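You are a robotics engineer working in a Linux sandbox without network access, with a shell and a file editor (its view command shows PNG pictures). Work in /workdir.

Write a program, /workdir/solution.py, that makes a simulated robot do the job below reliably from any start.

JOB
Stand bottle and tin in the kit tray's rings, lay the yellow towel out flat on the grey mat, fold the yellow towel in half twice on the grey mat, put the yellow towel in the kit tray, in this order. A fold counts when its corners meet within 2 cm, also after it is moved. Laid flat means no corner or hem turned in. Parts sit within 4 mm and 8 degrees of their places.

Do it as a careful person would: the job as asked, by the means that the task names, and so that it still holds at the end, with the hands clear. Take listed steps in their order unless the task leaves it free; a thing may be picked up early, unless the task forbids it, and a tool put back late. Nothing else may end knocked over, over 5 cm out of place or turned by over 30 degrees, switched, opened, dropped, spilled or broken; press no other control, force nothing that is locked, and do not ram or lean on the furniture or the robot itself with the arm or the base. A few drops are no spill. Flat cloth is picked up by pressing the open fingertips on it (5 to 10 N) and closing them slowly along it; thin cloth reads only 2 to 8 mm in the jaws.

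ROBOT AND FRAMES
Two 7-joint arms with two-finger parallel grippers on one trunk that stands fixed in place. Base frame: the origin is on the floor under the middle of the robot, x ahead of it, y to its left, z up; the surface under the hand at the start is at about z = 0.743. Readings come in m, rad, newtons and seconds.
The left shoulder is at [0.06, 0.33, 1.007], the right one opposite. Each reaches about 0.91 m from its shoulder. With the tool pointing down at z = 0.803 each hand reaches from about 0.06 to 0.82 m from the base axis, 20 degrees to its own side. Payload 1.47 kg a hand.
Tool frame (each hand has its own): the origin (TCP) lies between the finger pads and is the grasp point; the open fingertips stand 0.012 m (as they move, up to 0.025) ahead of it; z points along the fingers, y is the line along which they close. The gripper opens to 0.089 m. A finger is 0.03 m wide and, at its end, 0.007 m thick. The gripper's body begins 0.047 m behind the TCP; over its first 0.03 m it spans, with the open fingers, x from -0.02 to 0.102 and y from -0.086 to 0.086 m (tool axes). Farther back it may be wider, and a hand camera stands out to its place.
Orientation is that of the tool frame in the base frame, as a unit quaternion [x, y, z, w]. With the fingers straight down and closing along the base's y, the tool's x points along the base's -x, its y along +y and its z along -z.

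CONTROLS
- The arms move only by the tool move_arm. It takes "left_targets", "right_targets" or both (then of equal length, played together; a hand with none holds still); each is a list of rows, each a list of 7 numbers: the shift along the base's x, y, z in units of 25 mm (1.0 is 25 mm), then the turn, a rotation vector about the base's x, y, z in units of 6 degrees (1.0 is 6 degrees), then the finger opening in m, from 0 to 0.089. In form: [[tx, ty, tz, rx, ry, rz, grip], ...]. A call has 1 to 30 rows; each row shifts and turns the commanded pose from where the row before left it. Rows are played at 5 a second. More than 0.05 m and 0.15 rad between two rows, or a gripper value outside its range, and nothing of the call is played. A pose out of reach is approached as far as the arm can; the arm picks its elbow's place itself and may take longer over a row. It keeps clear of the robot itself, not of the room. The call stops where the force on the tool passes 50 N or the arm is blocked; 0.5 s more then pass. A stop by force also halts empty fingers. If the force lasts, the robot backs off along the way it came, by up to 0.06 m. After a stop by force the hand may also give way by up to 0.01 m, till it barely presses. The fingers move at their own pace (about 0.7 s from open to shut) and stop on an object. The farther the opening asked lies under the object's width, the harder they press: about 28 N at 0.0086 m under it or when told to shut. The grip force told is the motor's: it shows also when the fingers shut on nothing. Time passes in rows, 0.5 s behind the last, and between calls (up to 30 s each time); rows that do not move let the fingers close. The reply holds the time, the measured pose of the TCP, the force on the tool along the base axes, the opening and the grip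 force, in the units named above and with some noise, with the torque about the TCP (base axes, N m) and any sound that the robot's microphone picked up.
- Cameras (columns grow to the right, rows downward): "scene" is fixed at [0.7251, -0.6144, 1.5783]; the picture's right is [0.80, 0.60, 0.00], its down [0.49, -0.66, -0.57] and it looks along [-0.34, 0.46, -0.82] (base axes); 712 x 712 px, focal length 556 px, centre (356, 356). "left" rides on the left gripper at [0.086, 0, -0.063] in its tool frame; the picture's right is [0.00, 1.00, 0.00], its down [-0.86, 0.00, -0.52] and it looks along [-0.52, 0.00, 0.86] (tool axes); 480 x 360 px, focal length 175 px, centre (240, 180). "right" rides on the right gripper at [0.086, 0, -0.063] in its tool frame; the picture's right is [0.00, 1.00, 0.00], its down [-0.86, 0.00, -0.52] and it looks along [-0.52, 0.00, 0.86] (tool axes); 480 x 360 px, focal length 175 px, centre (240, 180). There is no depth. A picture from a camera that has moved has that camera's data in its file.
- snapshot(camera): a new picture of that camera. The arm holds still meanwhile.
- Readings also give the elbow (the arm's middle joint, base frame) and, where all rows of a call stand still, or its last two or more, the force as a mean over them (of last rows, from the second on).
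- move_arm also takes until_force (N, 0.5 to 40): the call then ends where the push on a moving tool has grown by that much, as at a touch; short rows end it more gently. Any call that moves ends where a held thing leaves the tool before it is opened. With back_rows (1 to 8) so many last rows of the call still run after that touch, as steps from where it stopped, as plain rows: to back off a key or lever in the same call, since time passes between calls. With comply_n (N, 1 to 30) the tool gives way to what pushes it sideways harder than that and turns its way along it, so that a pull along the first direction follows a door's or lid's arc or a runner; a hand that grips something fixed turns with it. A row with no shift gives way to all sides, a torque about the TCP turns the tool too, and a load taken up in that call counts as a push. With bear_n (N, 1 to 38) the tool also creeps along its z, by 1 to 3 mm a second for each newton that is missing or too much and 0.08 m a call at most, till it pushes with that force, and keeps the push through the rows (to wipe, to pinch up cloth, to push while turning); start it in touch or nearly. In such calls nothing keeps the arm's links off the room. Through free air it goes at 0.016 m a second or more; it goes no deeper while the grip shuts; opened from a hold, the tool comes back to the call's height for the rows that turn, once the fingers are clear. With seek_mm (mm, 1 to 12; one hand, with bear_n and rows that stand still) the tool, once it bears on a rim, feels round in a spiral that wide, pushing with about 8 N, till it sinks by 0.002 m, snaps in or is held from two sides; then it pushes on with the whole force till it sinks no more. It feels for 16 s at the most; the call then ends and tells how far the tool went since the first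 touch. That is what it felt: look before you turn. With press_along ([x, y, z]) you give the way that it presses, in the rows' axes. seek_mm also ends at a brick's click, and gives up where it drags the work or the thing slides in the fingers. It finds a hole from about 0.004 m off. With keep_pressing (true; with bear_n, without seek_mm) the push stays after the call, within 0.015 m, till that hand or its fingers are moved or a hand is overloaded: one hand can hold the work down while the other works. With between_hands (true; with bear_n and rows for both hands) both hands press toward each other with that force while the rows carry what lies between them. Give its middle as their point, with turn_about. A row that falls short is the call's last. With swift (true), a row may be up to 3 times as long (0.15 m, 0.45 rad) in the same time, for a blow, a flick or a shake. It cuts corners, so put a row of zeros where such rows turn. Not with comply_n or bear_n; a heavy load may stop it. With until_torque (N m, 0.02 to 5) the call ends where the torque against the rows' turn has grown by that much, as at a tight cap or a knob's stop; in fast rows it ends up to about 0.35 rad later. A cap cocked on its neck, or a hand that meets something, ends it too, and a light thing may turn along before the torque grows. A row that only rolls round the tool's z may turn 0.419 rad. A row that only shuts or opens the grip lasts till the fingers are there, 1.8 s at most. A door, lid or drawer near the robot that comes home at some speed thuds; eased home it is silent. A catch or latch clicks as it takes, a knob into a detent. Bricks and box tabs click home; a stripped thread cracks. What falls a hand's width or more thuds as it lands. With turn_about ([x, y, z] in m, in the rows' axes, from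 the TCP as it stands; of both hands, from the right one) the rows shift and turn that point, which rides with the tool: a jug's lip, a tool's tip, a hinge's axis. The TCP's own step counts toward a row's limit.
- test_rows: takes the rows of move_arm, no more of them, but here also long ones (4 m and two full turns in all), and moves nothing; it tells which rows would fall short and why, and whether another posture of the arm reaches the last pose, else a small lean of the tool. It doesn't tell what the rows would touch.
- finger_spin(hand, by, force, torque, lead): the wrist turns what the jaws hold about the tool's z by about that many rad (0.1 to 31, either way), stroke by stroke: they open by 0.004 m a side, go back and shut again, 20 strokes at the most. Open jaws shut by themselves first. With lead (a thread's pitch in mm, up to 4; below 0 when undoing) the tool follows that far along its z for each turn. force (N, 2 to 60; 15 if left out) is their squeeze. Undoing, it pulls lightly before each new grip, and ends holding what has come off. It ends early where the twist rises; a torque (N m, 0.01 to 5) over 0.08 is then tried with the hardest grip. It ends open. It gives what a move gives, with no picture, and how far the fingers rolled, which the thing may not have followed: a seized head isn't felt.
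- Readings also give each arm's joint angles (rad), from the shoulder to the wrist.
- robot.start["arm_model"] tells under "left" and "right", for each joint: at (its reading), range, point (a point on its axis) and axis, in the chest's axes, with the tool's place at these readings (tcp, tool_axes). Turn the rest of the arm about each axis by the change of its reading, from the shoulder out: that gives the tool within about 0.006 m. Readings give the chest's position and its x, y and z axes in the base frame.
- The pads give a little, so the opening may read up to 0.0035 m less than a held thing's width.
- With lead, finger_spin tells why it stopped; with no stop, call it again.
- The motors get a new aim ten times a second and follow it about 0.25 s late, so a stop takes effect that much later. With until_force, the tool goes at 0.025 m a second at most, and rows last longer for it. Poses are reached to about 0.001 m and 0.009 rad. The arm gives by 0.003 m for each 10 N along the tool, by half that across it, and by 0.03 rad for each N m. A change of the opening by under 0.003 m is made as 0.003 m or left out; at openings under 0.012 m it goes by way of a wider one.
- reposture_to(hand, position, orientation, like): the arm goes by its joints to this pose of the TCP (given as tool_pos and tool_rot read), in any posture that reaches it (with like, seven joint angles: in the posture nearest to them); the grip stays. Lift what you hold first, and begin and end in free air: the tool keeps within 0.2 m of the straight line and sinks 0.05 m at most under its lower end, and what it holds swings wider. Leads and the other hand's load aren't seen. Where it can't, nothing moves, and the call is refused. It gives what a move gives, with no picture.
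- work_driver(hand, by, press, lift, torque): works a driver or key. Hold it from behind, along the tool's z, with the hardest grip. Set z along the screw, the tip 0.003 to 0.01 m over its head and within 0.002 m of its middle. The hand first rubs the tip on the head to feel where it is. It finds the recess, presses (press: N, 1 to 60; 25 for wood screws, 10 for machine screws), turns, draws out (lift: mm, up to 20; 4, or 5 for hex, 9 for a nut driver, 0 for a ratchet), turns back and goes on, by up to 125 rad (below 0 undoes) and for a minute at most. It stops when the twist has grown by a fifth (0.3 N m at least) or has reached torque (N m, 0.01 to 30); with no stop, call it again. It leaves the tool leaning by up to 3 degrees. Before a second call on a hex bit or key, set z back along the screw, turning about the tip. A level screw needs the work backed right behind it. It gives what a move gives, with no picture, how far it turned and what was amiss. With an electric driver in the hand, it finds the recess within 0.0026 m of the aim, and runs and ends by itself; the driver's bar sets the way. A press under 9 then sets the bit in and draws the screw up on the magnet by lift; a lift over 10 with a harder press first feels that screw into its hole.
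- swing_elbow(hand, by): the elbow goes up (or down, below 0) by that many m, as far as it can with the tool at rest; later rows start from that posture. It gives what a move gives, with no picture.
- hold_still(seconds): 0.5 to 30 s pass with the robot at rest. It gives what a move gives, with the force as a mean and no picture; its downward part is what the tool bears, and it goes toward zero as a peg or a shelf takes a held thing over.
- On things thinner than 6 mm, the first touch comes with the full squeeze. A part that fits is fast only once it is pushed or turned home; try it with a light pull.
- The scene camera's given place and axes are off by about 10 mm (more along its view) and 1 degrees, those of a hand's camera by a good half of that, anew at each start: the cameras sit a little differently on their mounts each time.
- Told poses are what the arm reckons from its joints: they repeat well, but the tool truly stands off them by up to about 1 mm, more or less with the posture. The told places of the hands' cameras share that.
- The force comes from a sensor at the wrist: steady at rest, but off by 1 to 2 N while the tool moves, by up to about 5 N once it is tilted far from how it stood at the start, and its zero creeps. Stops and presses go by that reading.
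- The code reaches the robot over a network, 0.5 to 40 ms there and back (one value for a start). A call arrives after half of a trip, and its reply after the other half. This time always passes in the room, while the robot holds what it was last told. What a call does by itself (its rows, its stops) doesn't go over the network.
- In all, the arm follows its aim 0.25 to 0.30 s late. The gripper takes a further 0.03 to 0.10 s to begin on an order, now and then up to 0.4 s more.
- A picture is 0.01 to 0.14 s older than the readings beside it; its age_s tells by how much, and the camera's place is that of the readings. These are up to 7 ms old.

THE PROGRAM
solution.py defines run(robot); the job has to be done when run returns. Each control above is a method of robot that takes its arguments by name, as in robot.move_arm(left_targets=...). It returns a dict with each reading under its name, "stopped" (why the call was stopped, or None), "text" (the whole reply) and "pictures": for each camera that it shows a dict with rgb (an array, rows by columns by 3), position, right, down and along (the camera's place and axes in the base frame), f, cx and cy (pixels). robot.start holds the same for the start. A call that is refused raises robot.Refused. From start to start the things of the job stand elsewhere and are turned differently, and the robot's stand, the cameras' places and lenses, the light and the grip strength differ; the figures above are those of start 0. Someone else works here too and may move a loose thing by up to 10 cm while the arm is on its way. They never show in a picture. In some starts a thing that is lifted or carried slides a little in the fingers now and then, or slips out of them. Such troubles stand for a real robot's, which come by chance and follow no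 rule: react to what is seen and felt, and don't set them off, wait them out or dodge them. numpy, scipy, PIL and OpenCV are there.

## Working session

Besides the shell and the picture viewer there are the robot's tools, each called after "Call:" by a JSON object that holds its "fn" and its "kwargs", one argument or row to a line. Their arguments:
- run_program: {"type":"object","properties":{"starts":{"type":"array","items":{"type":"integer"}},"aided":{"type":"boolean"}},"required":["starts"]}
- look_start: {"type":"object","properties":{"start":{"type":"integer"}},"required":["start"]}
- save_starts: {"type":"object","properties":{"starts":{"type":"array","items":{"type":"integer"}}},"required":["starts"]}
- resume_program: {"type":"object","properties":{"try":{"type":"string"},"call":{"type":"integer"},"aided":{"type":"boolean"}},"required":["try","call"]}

Start 0 reads:
time_s: 0.0
left_tool_pos: [0.4358, 0.158, 1.0167]
left_tool_rot: [-0.002, 1.0, -0.001, 0.001]
left_wrist_force: [0.0, 0.0, 0.0]
left_ft_torque: [0.0, 0.0, 0.0]
left_finger_gap: 0.0887
left_finger_force: 0.2
left_joint angles: [0.691, -0.223, -0.237, 2.128, -0.056, 1.23, -2.662]
left_elbow: [0.056, 0.3491, 1.304]
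right_tool_pos: [0.4278, -0.1754, 1.0272]
right_tool_rot: [-0.002, 1.0, -0.001, -0.001]
right_wrist_force: [0.0, 0.0, 0.0]
right_ft_torque: [0.0, 0.0, 0.0]
right_finger_gap: 0.0887
right_finger_force: 0.0
right_joint angles: [1.436, -0.449, -0.869, 2.129, -0.349, 1.33, -2.438]
right_elbow: [0.0871, -0.431, 1.286]
chest position: [-0.0001, -0.0001, 1.007]
chest axes: [[1.0, 0.0004, 0.0], [-0.0004, 1.0, 0.0], [0.0, 0.0, 1.0]]
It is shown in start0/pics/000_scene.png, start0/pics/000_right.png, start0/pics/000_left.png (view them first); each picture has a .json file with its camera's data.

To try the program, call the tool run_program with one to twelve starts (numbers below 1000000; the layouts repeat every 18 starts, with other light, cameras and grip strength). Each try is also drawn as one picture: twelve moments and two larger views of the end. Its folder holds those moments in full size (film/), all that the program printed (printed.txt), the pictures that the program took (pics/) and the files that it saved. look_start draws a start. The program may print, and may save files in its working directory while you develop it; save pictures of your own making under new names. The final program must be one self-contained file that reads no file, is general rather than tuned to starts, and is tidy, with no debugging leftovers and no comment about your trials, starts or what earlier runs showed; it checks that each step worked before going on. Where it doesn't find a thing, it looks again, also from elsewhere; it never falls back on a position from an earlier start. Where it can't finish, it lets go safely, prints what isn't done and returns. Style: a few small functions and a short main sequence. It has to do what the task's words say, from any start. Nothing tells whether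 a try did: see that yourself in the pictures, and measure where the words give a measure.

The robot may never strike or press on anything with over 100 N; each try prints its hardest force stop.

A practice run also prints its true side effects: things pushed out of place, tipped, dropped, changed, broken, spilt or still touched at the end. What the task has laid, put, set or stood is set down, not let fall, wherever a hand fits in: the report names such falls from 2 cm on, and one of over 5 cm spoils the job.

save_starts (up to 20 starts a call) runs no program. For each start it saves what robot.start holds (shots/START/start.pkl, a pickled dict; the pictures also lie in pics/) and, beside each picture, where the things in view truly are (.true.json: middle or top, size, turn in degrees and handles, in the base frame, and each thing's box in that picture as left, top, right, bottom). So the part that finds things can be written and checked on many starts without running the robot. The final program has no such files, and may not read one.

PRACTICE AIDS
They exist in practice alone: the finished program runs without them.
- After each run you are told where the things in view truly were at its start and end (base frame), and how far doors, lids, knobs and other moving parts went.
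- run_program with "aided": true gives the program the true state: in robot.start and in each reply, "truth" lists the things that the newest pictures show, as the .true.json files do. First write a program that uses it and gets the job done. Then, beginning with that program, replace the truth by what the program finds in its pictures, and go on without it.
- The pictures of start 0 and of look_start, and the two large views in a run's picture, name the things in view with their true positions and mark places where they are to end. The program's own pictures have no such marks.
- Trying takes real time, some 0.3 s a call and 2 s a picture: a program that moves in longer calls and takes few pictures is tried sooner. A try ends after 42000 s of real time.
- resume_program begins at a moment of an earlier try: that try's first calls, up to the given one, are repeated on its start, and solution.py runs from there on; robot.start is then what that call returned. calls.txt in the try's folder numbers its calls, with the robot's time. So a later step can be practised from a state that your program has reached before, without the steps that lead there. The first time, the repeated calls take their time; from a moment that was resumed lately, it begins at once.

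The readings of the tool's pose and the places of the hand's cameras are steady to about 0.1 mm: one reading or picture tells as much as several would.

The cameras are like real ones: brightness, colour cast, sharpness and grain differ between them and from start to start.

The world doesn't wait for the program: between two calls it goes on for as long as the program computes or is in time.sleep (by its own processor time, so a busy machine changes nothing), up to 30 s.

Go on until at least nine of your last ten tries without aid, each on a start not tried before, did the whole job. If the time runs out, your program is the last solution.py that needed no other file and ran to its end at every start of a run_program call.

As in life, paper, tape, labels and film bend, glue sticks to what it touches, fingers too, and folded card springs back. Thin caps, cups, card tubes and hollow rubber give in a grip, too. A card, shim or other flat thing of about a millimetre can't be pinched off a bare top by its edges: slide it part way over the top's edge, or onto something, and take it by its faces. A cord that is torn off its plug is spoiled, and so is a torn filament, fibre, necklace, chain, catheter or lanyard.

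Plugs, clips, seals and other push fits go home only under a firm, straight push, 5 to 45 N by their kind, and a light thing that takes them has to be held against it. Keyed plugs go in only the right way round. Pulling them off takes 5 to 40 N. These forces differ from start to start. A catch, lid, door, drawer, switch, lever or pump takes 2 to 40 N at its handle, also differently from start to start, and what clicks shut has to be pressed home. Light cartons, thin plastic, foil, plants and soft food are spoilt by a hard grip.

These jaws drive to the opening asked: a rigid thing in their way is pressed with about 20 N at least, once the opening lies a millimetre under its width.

```bash
cd /workdir; ls -laR . | head -50; cat start0/pics/*.json; nproc; free -g; python3 -c "import cv2, scipy, numpy; print(cv2.__version__, scipy.__version__, numpy.__version__)"
```

```text
.:
total 16
drwxr-xr-x  4 agent agent 4096 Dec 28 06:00 .
drwxr-xr-x 22 root  root  4096 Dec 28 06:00 ..
drwxr-xr-x  2 agent agent 4096 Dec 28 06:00 pics
drwxr-xr-x  3 agent agent 4096 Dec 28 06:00 start0

./pics:
total 8
drwxr-xr-x 2 agent agent 4096 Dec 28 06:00 .
drwxr-xr-x 4 agent agent 4096 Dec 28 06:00 ..

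./start0:
total 12
drwxr-xr-x 3 agent agent 4096 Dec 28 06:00 .
drwxr-xr-x 4 agent agent 4096 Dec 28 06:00 ..
drwxr-xr-x 2 agent agent 4096 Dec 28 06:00 pics

./start0/pics:
total 1124
drwxr-xr-x 2 agent agent   4096 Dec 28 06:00 .
drwxr-xr-x 3 agent agent   4096 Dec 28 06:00 ..
-rw-r--r-- 1 agent agent    196 Jan  1  1970 000_left.json
-rw-r--r-- 1 agent agent 220659 Jan  1  1970 000_left.png
-rw-r--r-- 1 agent agent    198 Jan  1  1970 000_right.json
-rw-r--r-- 1 agent agent 201250 Jan  1  1970 000_right.png
-rw-r--r-- 1 agent agent    196 Jan  1  1970 000_scene.json
-rw-r--r-- 1 agent agent 703796 Jan  1  1970 000_scene.png
{"position": [0.3492, 0.1579, 1.0794], "right": [-0.0024, 1.0, -0.0005], "down": [0.8551, 0.0022, 0.5185], "along": [0.5185, 0.0009, -0.8551], "f": 174.7, "cx": 240.0, "cy": 180.0, "age_s": 0.024}{"position": [0.3421, -0.1744, 1.0903], "right": [-0.0028, 1.0, -0.0018], "down": [0.8565, 0.0032, 0.5162], "along": [0.5162, -0.0002, -0.8565], "f": 174.7, "cx": 240.0, "cy": 180.0, "age_s": 0.023}{"position": [0.7251, -0.6144, 1.5783], "right": [0.8018, 0.5975, 0.0], "down": [0.4889, -0.656, -0.575], "along": [-0.3436, 0.4611, -0.8181], "f": 556.0, "cx": 356.0, "cy": 356.0, "age_s": 0.025}2
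               total        used        free      shared  buff/cache   available
Mem:               3           0           3           0           0           3
Swap:              0           0           0
4.12.0 1.16.1 2.3.5
```

View /workdir/start0/pics/000_scene.png

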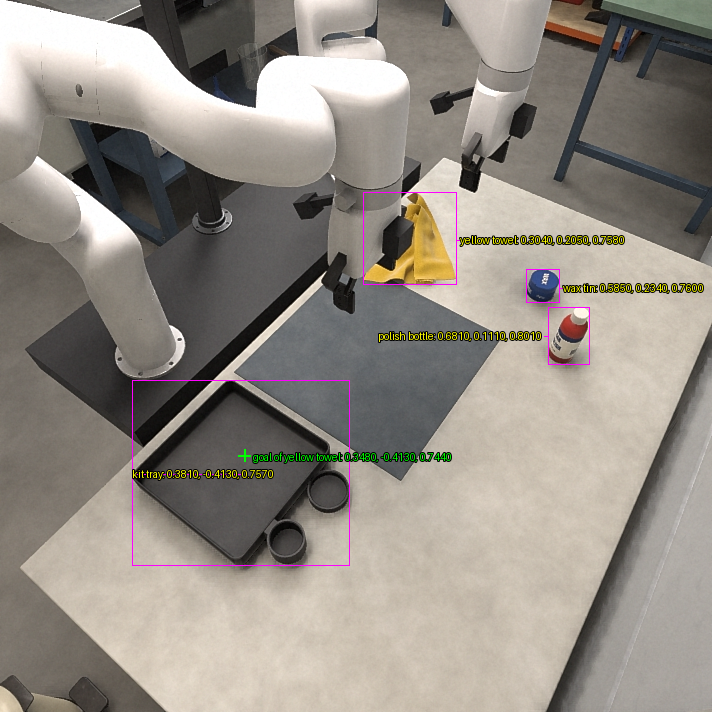

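View /workdir/start0/pics/000_right.png

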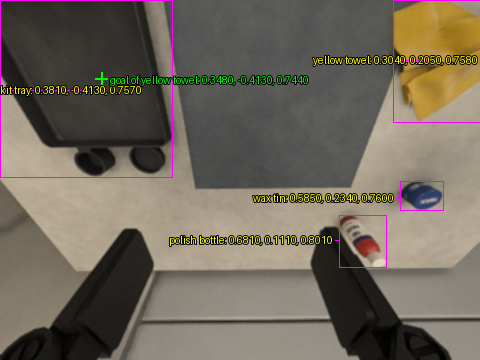

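View /workdir/start0/pics/000_left.png

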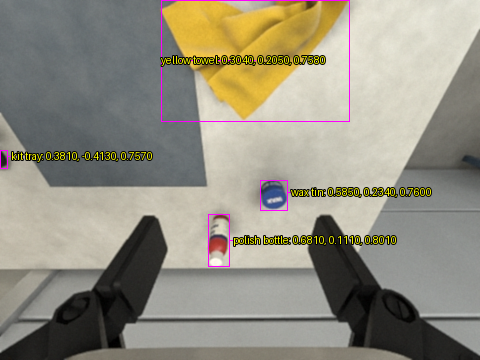

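Call:
{"fn": "save_starts", "kwargs": {
  "starts": [0,1,2,3,4,5,6,7,8,9,10,11,12,13,14,15,16,17]
}}

```text
shots/0: start.pkl, pics/000_scene.true.json, pics/000_right.true.json, pics/000_left.true.json
shots/1: start.pkl, pics/000_scene.true.json, pics/000_right.true.json, pics/000_left.true.json
shots/2: start.pkl, pics/000_scene.true.json, pics/000_right.true.json, pics/000_left.true.json
shots/3: start.pkl, pics/000_scene.true.json, pics/000_right.true.json, pics/000_left.true.json
shots/4: start.pkl, pics/000_scene.true.json, pics/000_right.true.json, pics/000_left.true.json
shots/5: start.pkl, pics/000_scene.true.json, pics/000_right.true.json, pics/000_left.true.json
shots/6: start.pkl, pics/000_scene.true.json, pics/000_right.true.json, pics/000_left.true.json
shots/7: start.pkl, pics/000_scene.true.json, pics/000_right.true.json, pics/000_left.true.json
shots/8: start.pkl, pics/000_scene.true.json, pics/000_right.true.json, pics/000_left.true.json
shots/9: start.pkl, pics/000_scene.true.json, pics/000_right.true.json, pics/000_left.true.json
shots/10: start.pkl, pics/000_scene.true.json, pics/000_right.true.json, pics/000_left.true.json
shots/11: start.pkl, pics/000_scene.true.json, pics/000_right.true.json, pics/000_left.true.json
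shots/12: start.pkl, pics/000_scene.true.json, pics/000_right.true.json, pics/000_left.true.json
shots/13: start.pkl, pics/000_scene.true.json, pics/000_right.true.json, pics/000_left.true.json
shots/14: start.pkl, pics/000_scene.true.json, pics/000_right.true.json, pics/000_left.true.json
shots/15: start.pkl, pics/000_scene.true.json, pics/000_right.true.json, pics/000_left.true.json
shots/16: start.pkl, pics/000_scene.true.json, pics/000_right.true.json, pics/000_left.true.json
shots/17: start.pkl, pics/000_scene.true.json, pics/000_right.true.json, pics/000_left.true.json
```

```bash
cd /workdir; ls shots/0 shots/0/pics; cat shots/0/pics/000_scene.true.json; echo; python3 -c "
import pickle
s=pickle.load(open('shots/0/start.pkl','rb'))
for k,v in s.items():
    if k=='pictures':
        for c,p in v.items(): print(c,{a:(b if a!='rgb' else b.shape) for a,b in p.items()})
    else: print(k,':',v)
"
python3 -c "
from PIL import Image
for part in range(2):
    W=Image.new('RGB',(3*600,3*600))
    for i in range(9):
        im=Image.open(f'shots/{part*9+i}/pics/000_scene.png').resize((600,600))
        W.paste(im,((i%3)*600,(i//3)*600))
    W.save(f'/tmp/sheet{part}.png')
"
```

```text
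shots/0:
pics
start.pkl

shots/0/pics:
000_left.json
000_left.png
000_left.true.json
000_right.json
000_right.png
000_right.true.json
000_scene.json
000_scene.png
000_scene.true.json
{"time_s": 0.0, "things": [{"name": "polish bottle", "centre": [0.681, 0.111, 0.801], "size": [0.044, 0.044, 0.122], "yaw": -45.0, "tilt": 0, "foot_top_z": [0.74, 0.862], "box": [548, 307, 589, 364]}, {"name": "wax tin", "centre": [0.585, 0.234, 0.76], "size": [0.055, 0.055, 0.04], "yaw": -76.0, "tilt": 0, "foot_top_z": [0.74, 0.78], "box": [526, 269, 559, 302]}, {"name": "yellow towel", "centre": [0.304, 0.205, 0.758], "corners": [[0.215, 0.309, 0.759], [0.276, 0.049, 0.744], [0.428, 0.167, 0.741], [0.303, 0.287, 0.751]], "top_z": 0.809, "own_corners": [[0.215, 0.309, 0.759], [0.288, 0.253, 0.741], [0.276, 0.049, 0.744], [0.428, 0.167, 0.741]], "lies_open": 0.32, "box": [363, 192, 456, 284]}, {"name": "grey mat", "top": [0.395, -0.095, 0.743], "size": [0.36, 0.36], "yaw": -90.0}, {"name": "kit tray", "top": [0.348, -0.413, 0.744], "size": [0.219, 0.219], "yaw": -90.0}, {"name": "kit tray", "centre": [0.381, -0.413, 0.757], "size": [0.225, 0.29, 0.035], "yaw": -90.0, "tilt": 0, "foot_top_z": [0.74, 0.775], "box": [132, 380, 349, 565]}]}
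stopped : None
text : time_s: 0.0
left_tool_pos: [0.4358, 0.158, 1.0167]
left_tool_rot: [-0.002, 1.0, -0.001, 0.001]
left_wrist_force: [0.0, 0.0, 0.0]
left_ft_torque: [0.0, 0.0, 0.0]
left_finger_gap: 0.0887
left_finger_force: 0.2
left_joint angles: [0.691, -0.223, -0.237, 2.128, -0.056, 1.23, -2.662]
left_elbow: [0.056, 0.3491, 1.304]
right_tool_pos: [0.4278, -0.1754, 1.0272]
right_tool_rot: [-0.002, 1.0, -0.001, -0.001]
right_wrist_force: [0.0, 0.0, 0.0]
right_ft_torque: [0.0, 0.0, 0.0]
right_finger_gap: 0.0887
right_finger_force: 0.0
right_joint angles: [1.436, -0.449, -0.869, 2.129, -0.349, 1.33, -2.438]
right_elbow: [0.0871, -0.431, 1.286]
chest position: [-0.0001, -0.0001, 1.007]
chest axes: [[1.0, 0.0004, 0.0], [-0.0004, 1.0, 0.0], [0.0, 0.0, 1.0]]
time_s : 0.0
left_tool_pos : [0.4358, 0.158, 1.0167]
left_tool_rot : [-0.002, 1.0, -0.001, 0.001]
left_wrist_force : [0.0, 0.0, 0.0]
left_ft_torque : [0.0, 0.0, 0.0]
left_finger_gap : 0.0887
left_finger_force : 0.2
left_joint angles : [0.691, -0.223, -0.237, 2.128, -0.056, 1.23, -2.662]
left_elbow : [0.056, 0.3491, 1.304]
right_tool_pos : [0.4278, -0.1754, 1.0272]
right_tool_rot : [-0.002, 1.0, -0.001, -0.001]
right_wrist_force : [0.0, 0.0, 0.0]
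right_ft_torque : [0.0, 0.0, 0.0]
right_finger_gap : 0.0887
right_finger_force : 0.0
right_joint angles : [1.436, -0.449, -0.869, 2.129, -0.349, 1.33, -2.438]
right_elbow : [0.0871, -0.431, 1.286]
chest position : [-0.0001, -0.0001, 1.007]
chest axes : [[1.0, 0.0004, 0.0], [-0.0004, 1.0, 0.0], [0.0, 0.0, 1.0]]
scene {'position': array([ 0.7251, -0.6144,  1.5783]), 'right': array([0.8018, 0.5975, 0.    ]), 'down': array([ 0.4889, -0.656 , -0.575 ]), 'along': array([-0.3436,  0.4611, -0.8181]), 'f': 556.0, 'cx': 356.0, 'cy': 356.0, 'age_s': 0.025, 'rgb': (712, 712, 3)}
right {'position': array([ 0.3421, -0.1744,  1.0903]), 'right': array([-0.0028,  1.    , -0.0018]), 'down': array([0.8565, 0.0032, 0.5162]), 'along': array([ 5.162e-01, -2.000e-04, -8.565e-01]), 'f': 174.7, 'cx': 240.0, 'cy': 180.0, 'age_s': 0.023, 'rgb': (360, 480, 3)}
left {'position': array([0.3492, 0.1579, 1.0794]), 'right': array([-2.4e-03,  1.0e+00, -5.0e-04]), 'down': array([0.8551, 0.0022, 0.5185]), 'along': array([ 0.5185,  0.0009, -0.8551]), 'f': 174.7, 'cx': 240.0, 'cy': 180.0, 'age_s': 0.024, 'rgb': (360, 480, 3)}
arm_model : {'left': {'at': [0.69063, -0.22323, -0.23789, 2.12686, -0.05515, 1.23081, -2.66233], 'range': [[-3.05433, 3.05433], [-2.02458, 2.05949], [-3.05433, 3.05433], [-0.05236, 3.15905], [-3.05433, 3.05433], [-1.65806, 3.10669], [-3.05433, 3.05433]], 'point': [[0.06, 0.33, 0.0], [0.06, 0.33, 0.0], [0.01, 0.3713, 0.2857], [0.0562, 0.3492, 0.297], [0.368, 0.1929, 0.2563], [0.368, 0.1929, 0.2563], [0.4357, 0.1579, 0.1595]], 'axis': [[0.0, 0.0, -1.0], [0.637, 0.7709, 0.0], [0.1707, -0.1411, -0.9752], [0.442, 0.8955, -0.0522], [-0.8381, 0.433, 0.3319], [0.4589, 0.8885, -0.0001], [-0.0015, 0.0009, 1.0]], 'slides': [False, False, False, False, False, False, False], 'tcp': [0.4359, 0.1578,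 0.0097], 'tool_axes': [[-1.0, -0.0024, -0.0015], [-0.0024, 1.0, -0.0009], [0.0015, -0.0009, -1.0]]}, 'right': {'at': [1.43588, -0.44838, -0.86848, 2.12983, -0.34907, 1.33012, -2.43788], 'range': [[-3.05433, 3.05433], [-2.02458, 2.05949], [-3.05433, 3.05433], [-0.05236, 3.15905], [-3.05433, 3.05433], [-1.65806, 3.10669], [-3.05433, 3.05433]], 'point': [[0.06, -0.33, 0.0], [0.06, -0.33, 0.0], [0.0429, -0.4559, 0.264], [0.0867, -0.431, 0.2787], [0.3702, -0.224, 0.267], [0.3702, -0.224, 0.267], [0.4279, -0.1749, 0.1699]], 'axis': [[0.0, 0.0, 1.0], [-0.9909, 0.1346, 0.0], [-0.0583, -0.4295, 0.9012], [-0.5475, 0.7686, 0.3309], [0.7386, 0.6298, -0.2406], [-0.649, 0.7608, -0.0011], [-0.001, -0.0024, -1.0]], 'slides': [False, False, False, False, False, False, False], 'tcp': [0.4277, -0.1753, 0.0201], 'tool_axes': [[-1.0, -0.0027, 0.001], [-0.0027, 1.0, -0.0024], [-0.001, -0.0024, -1.0]]}}
```

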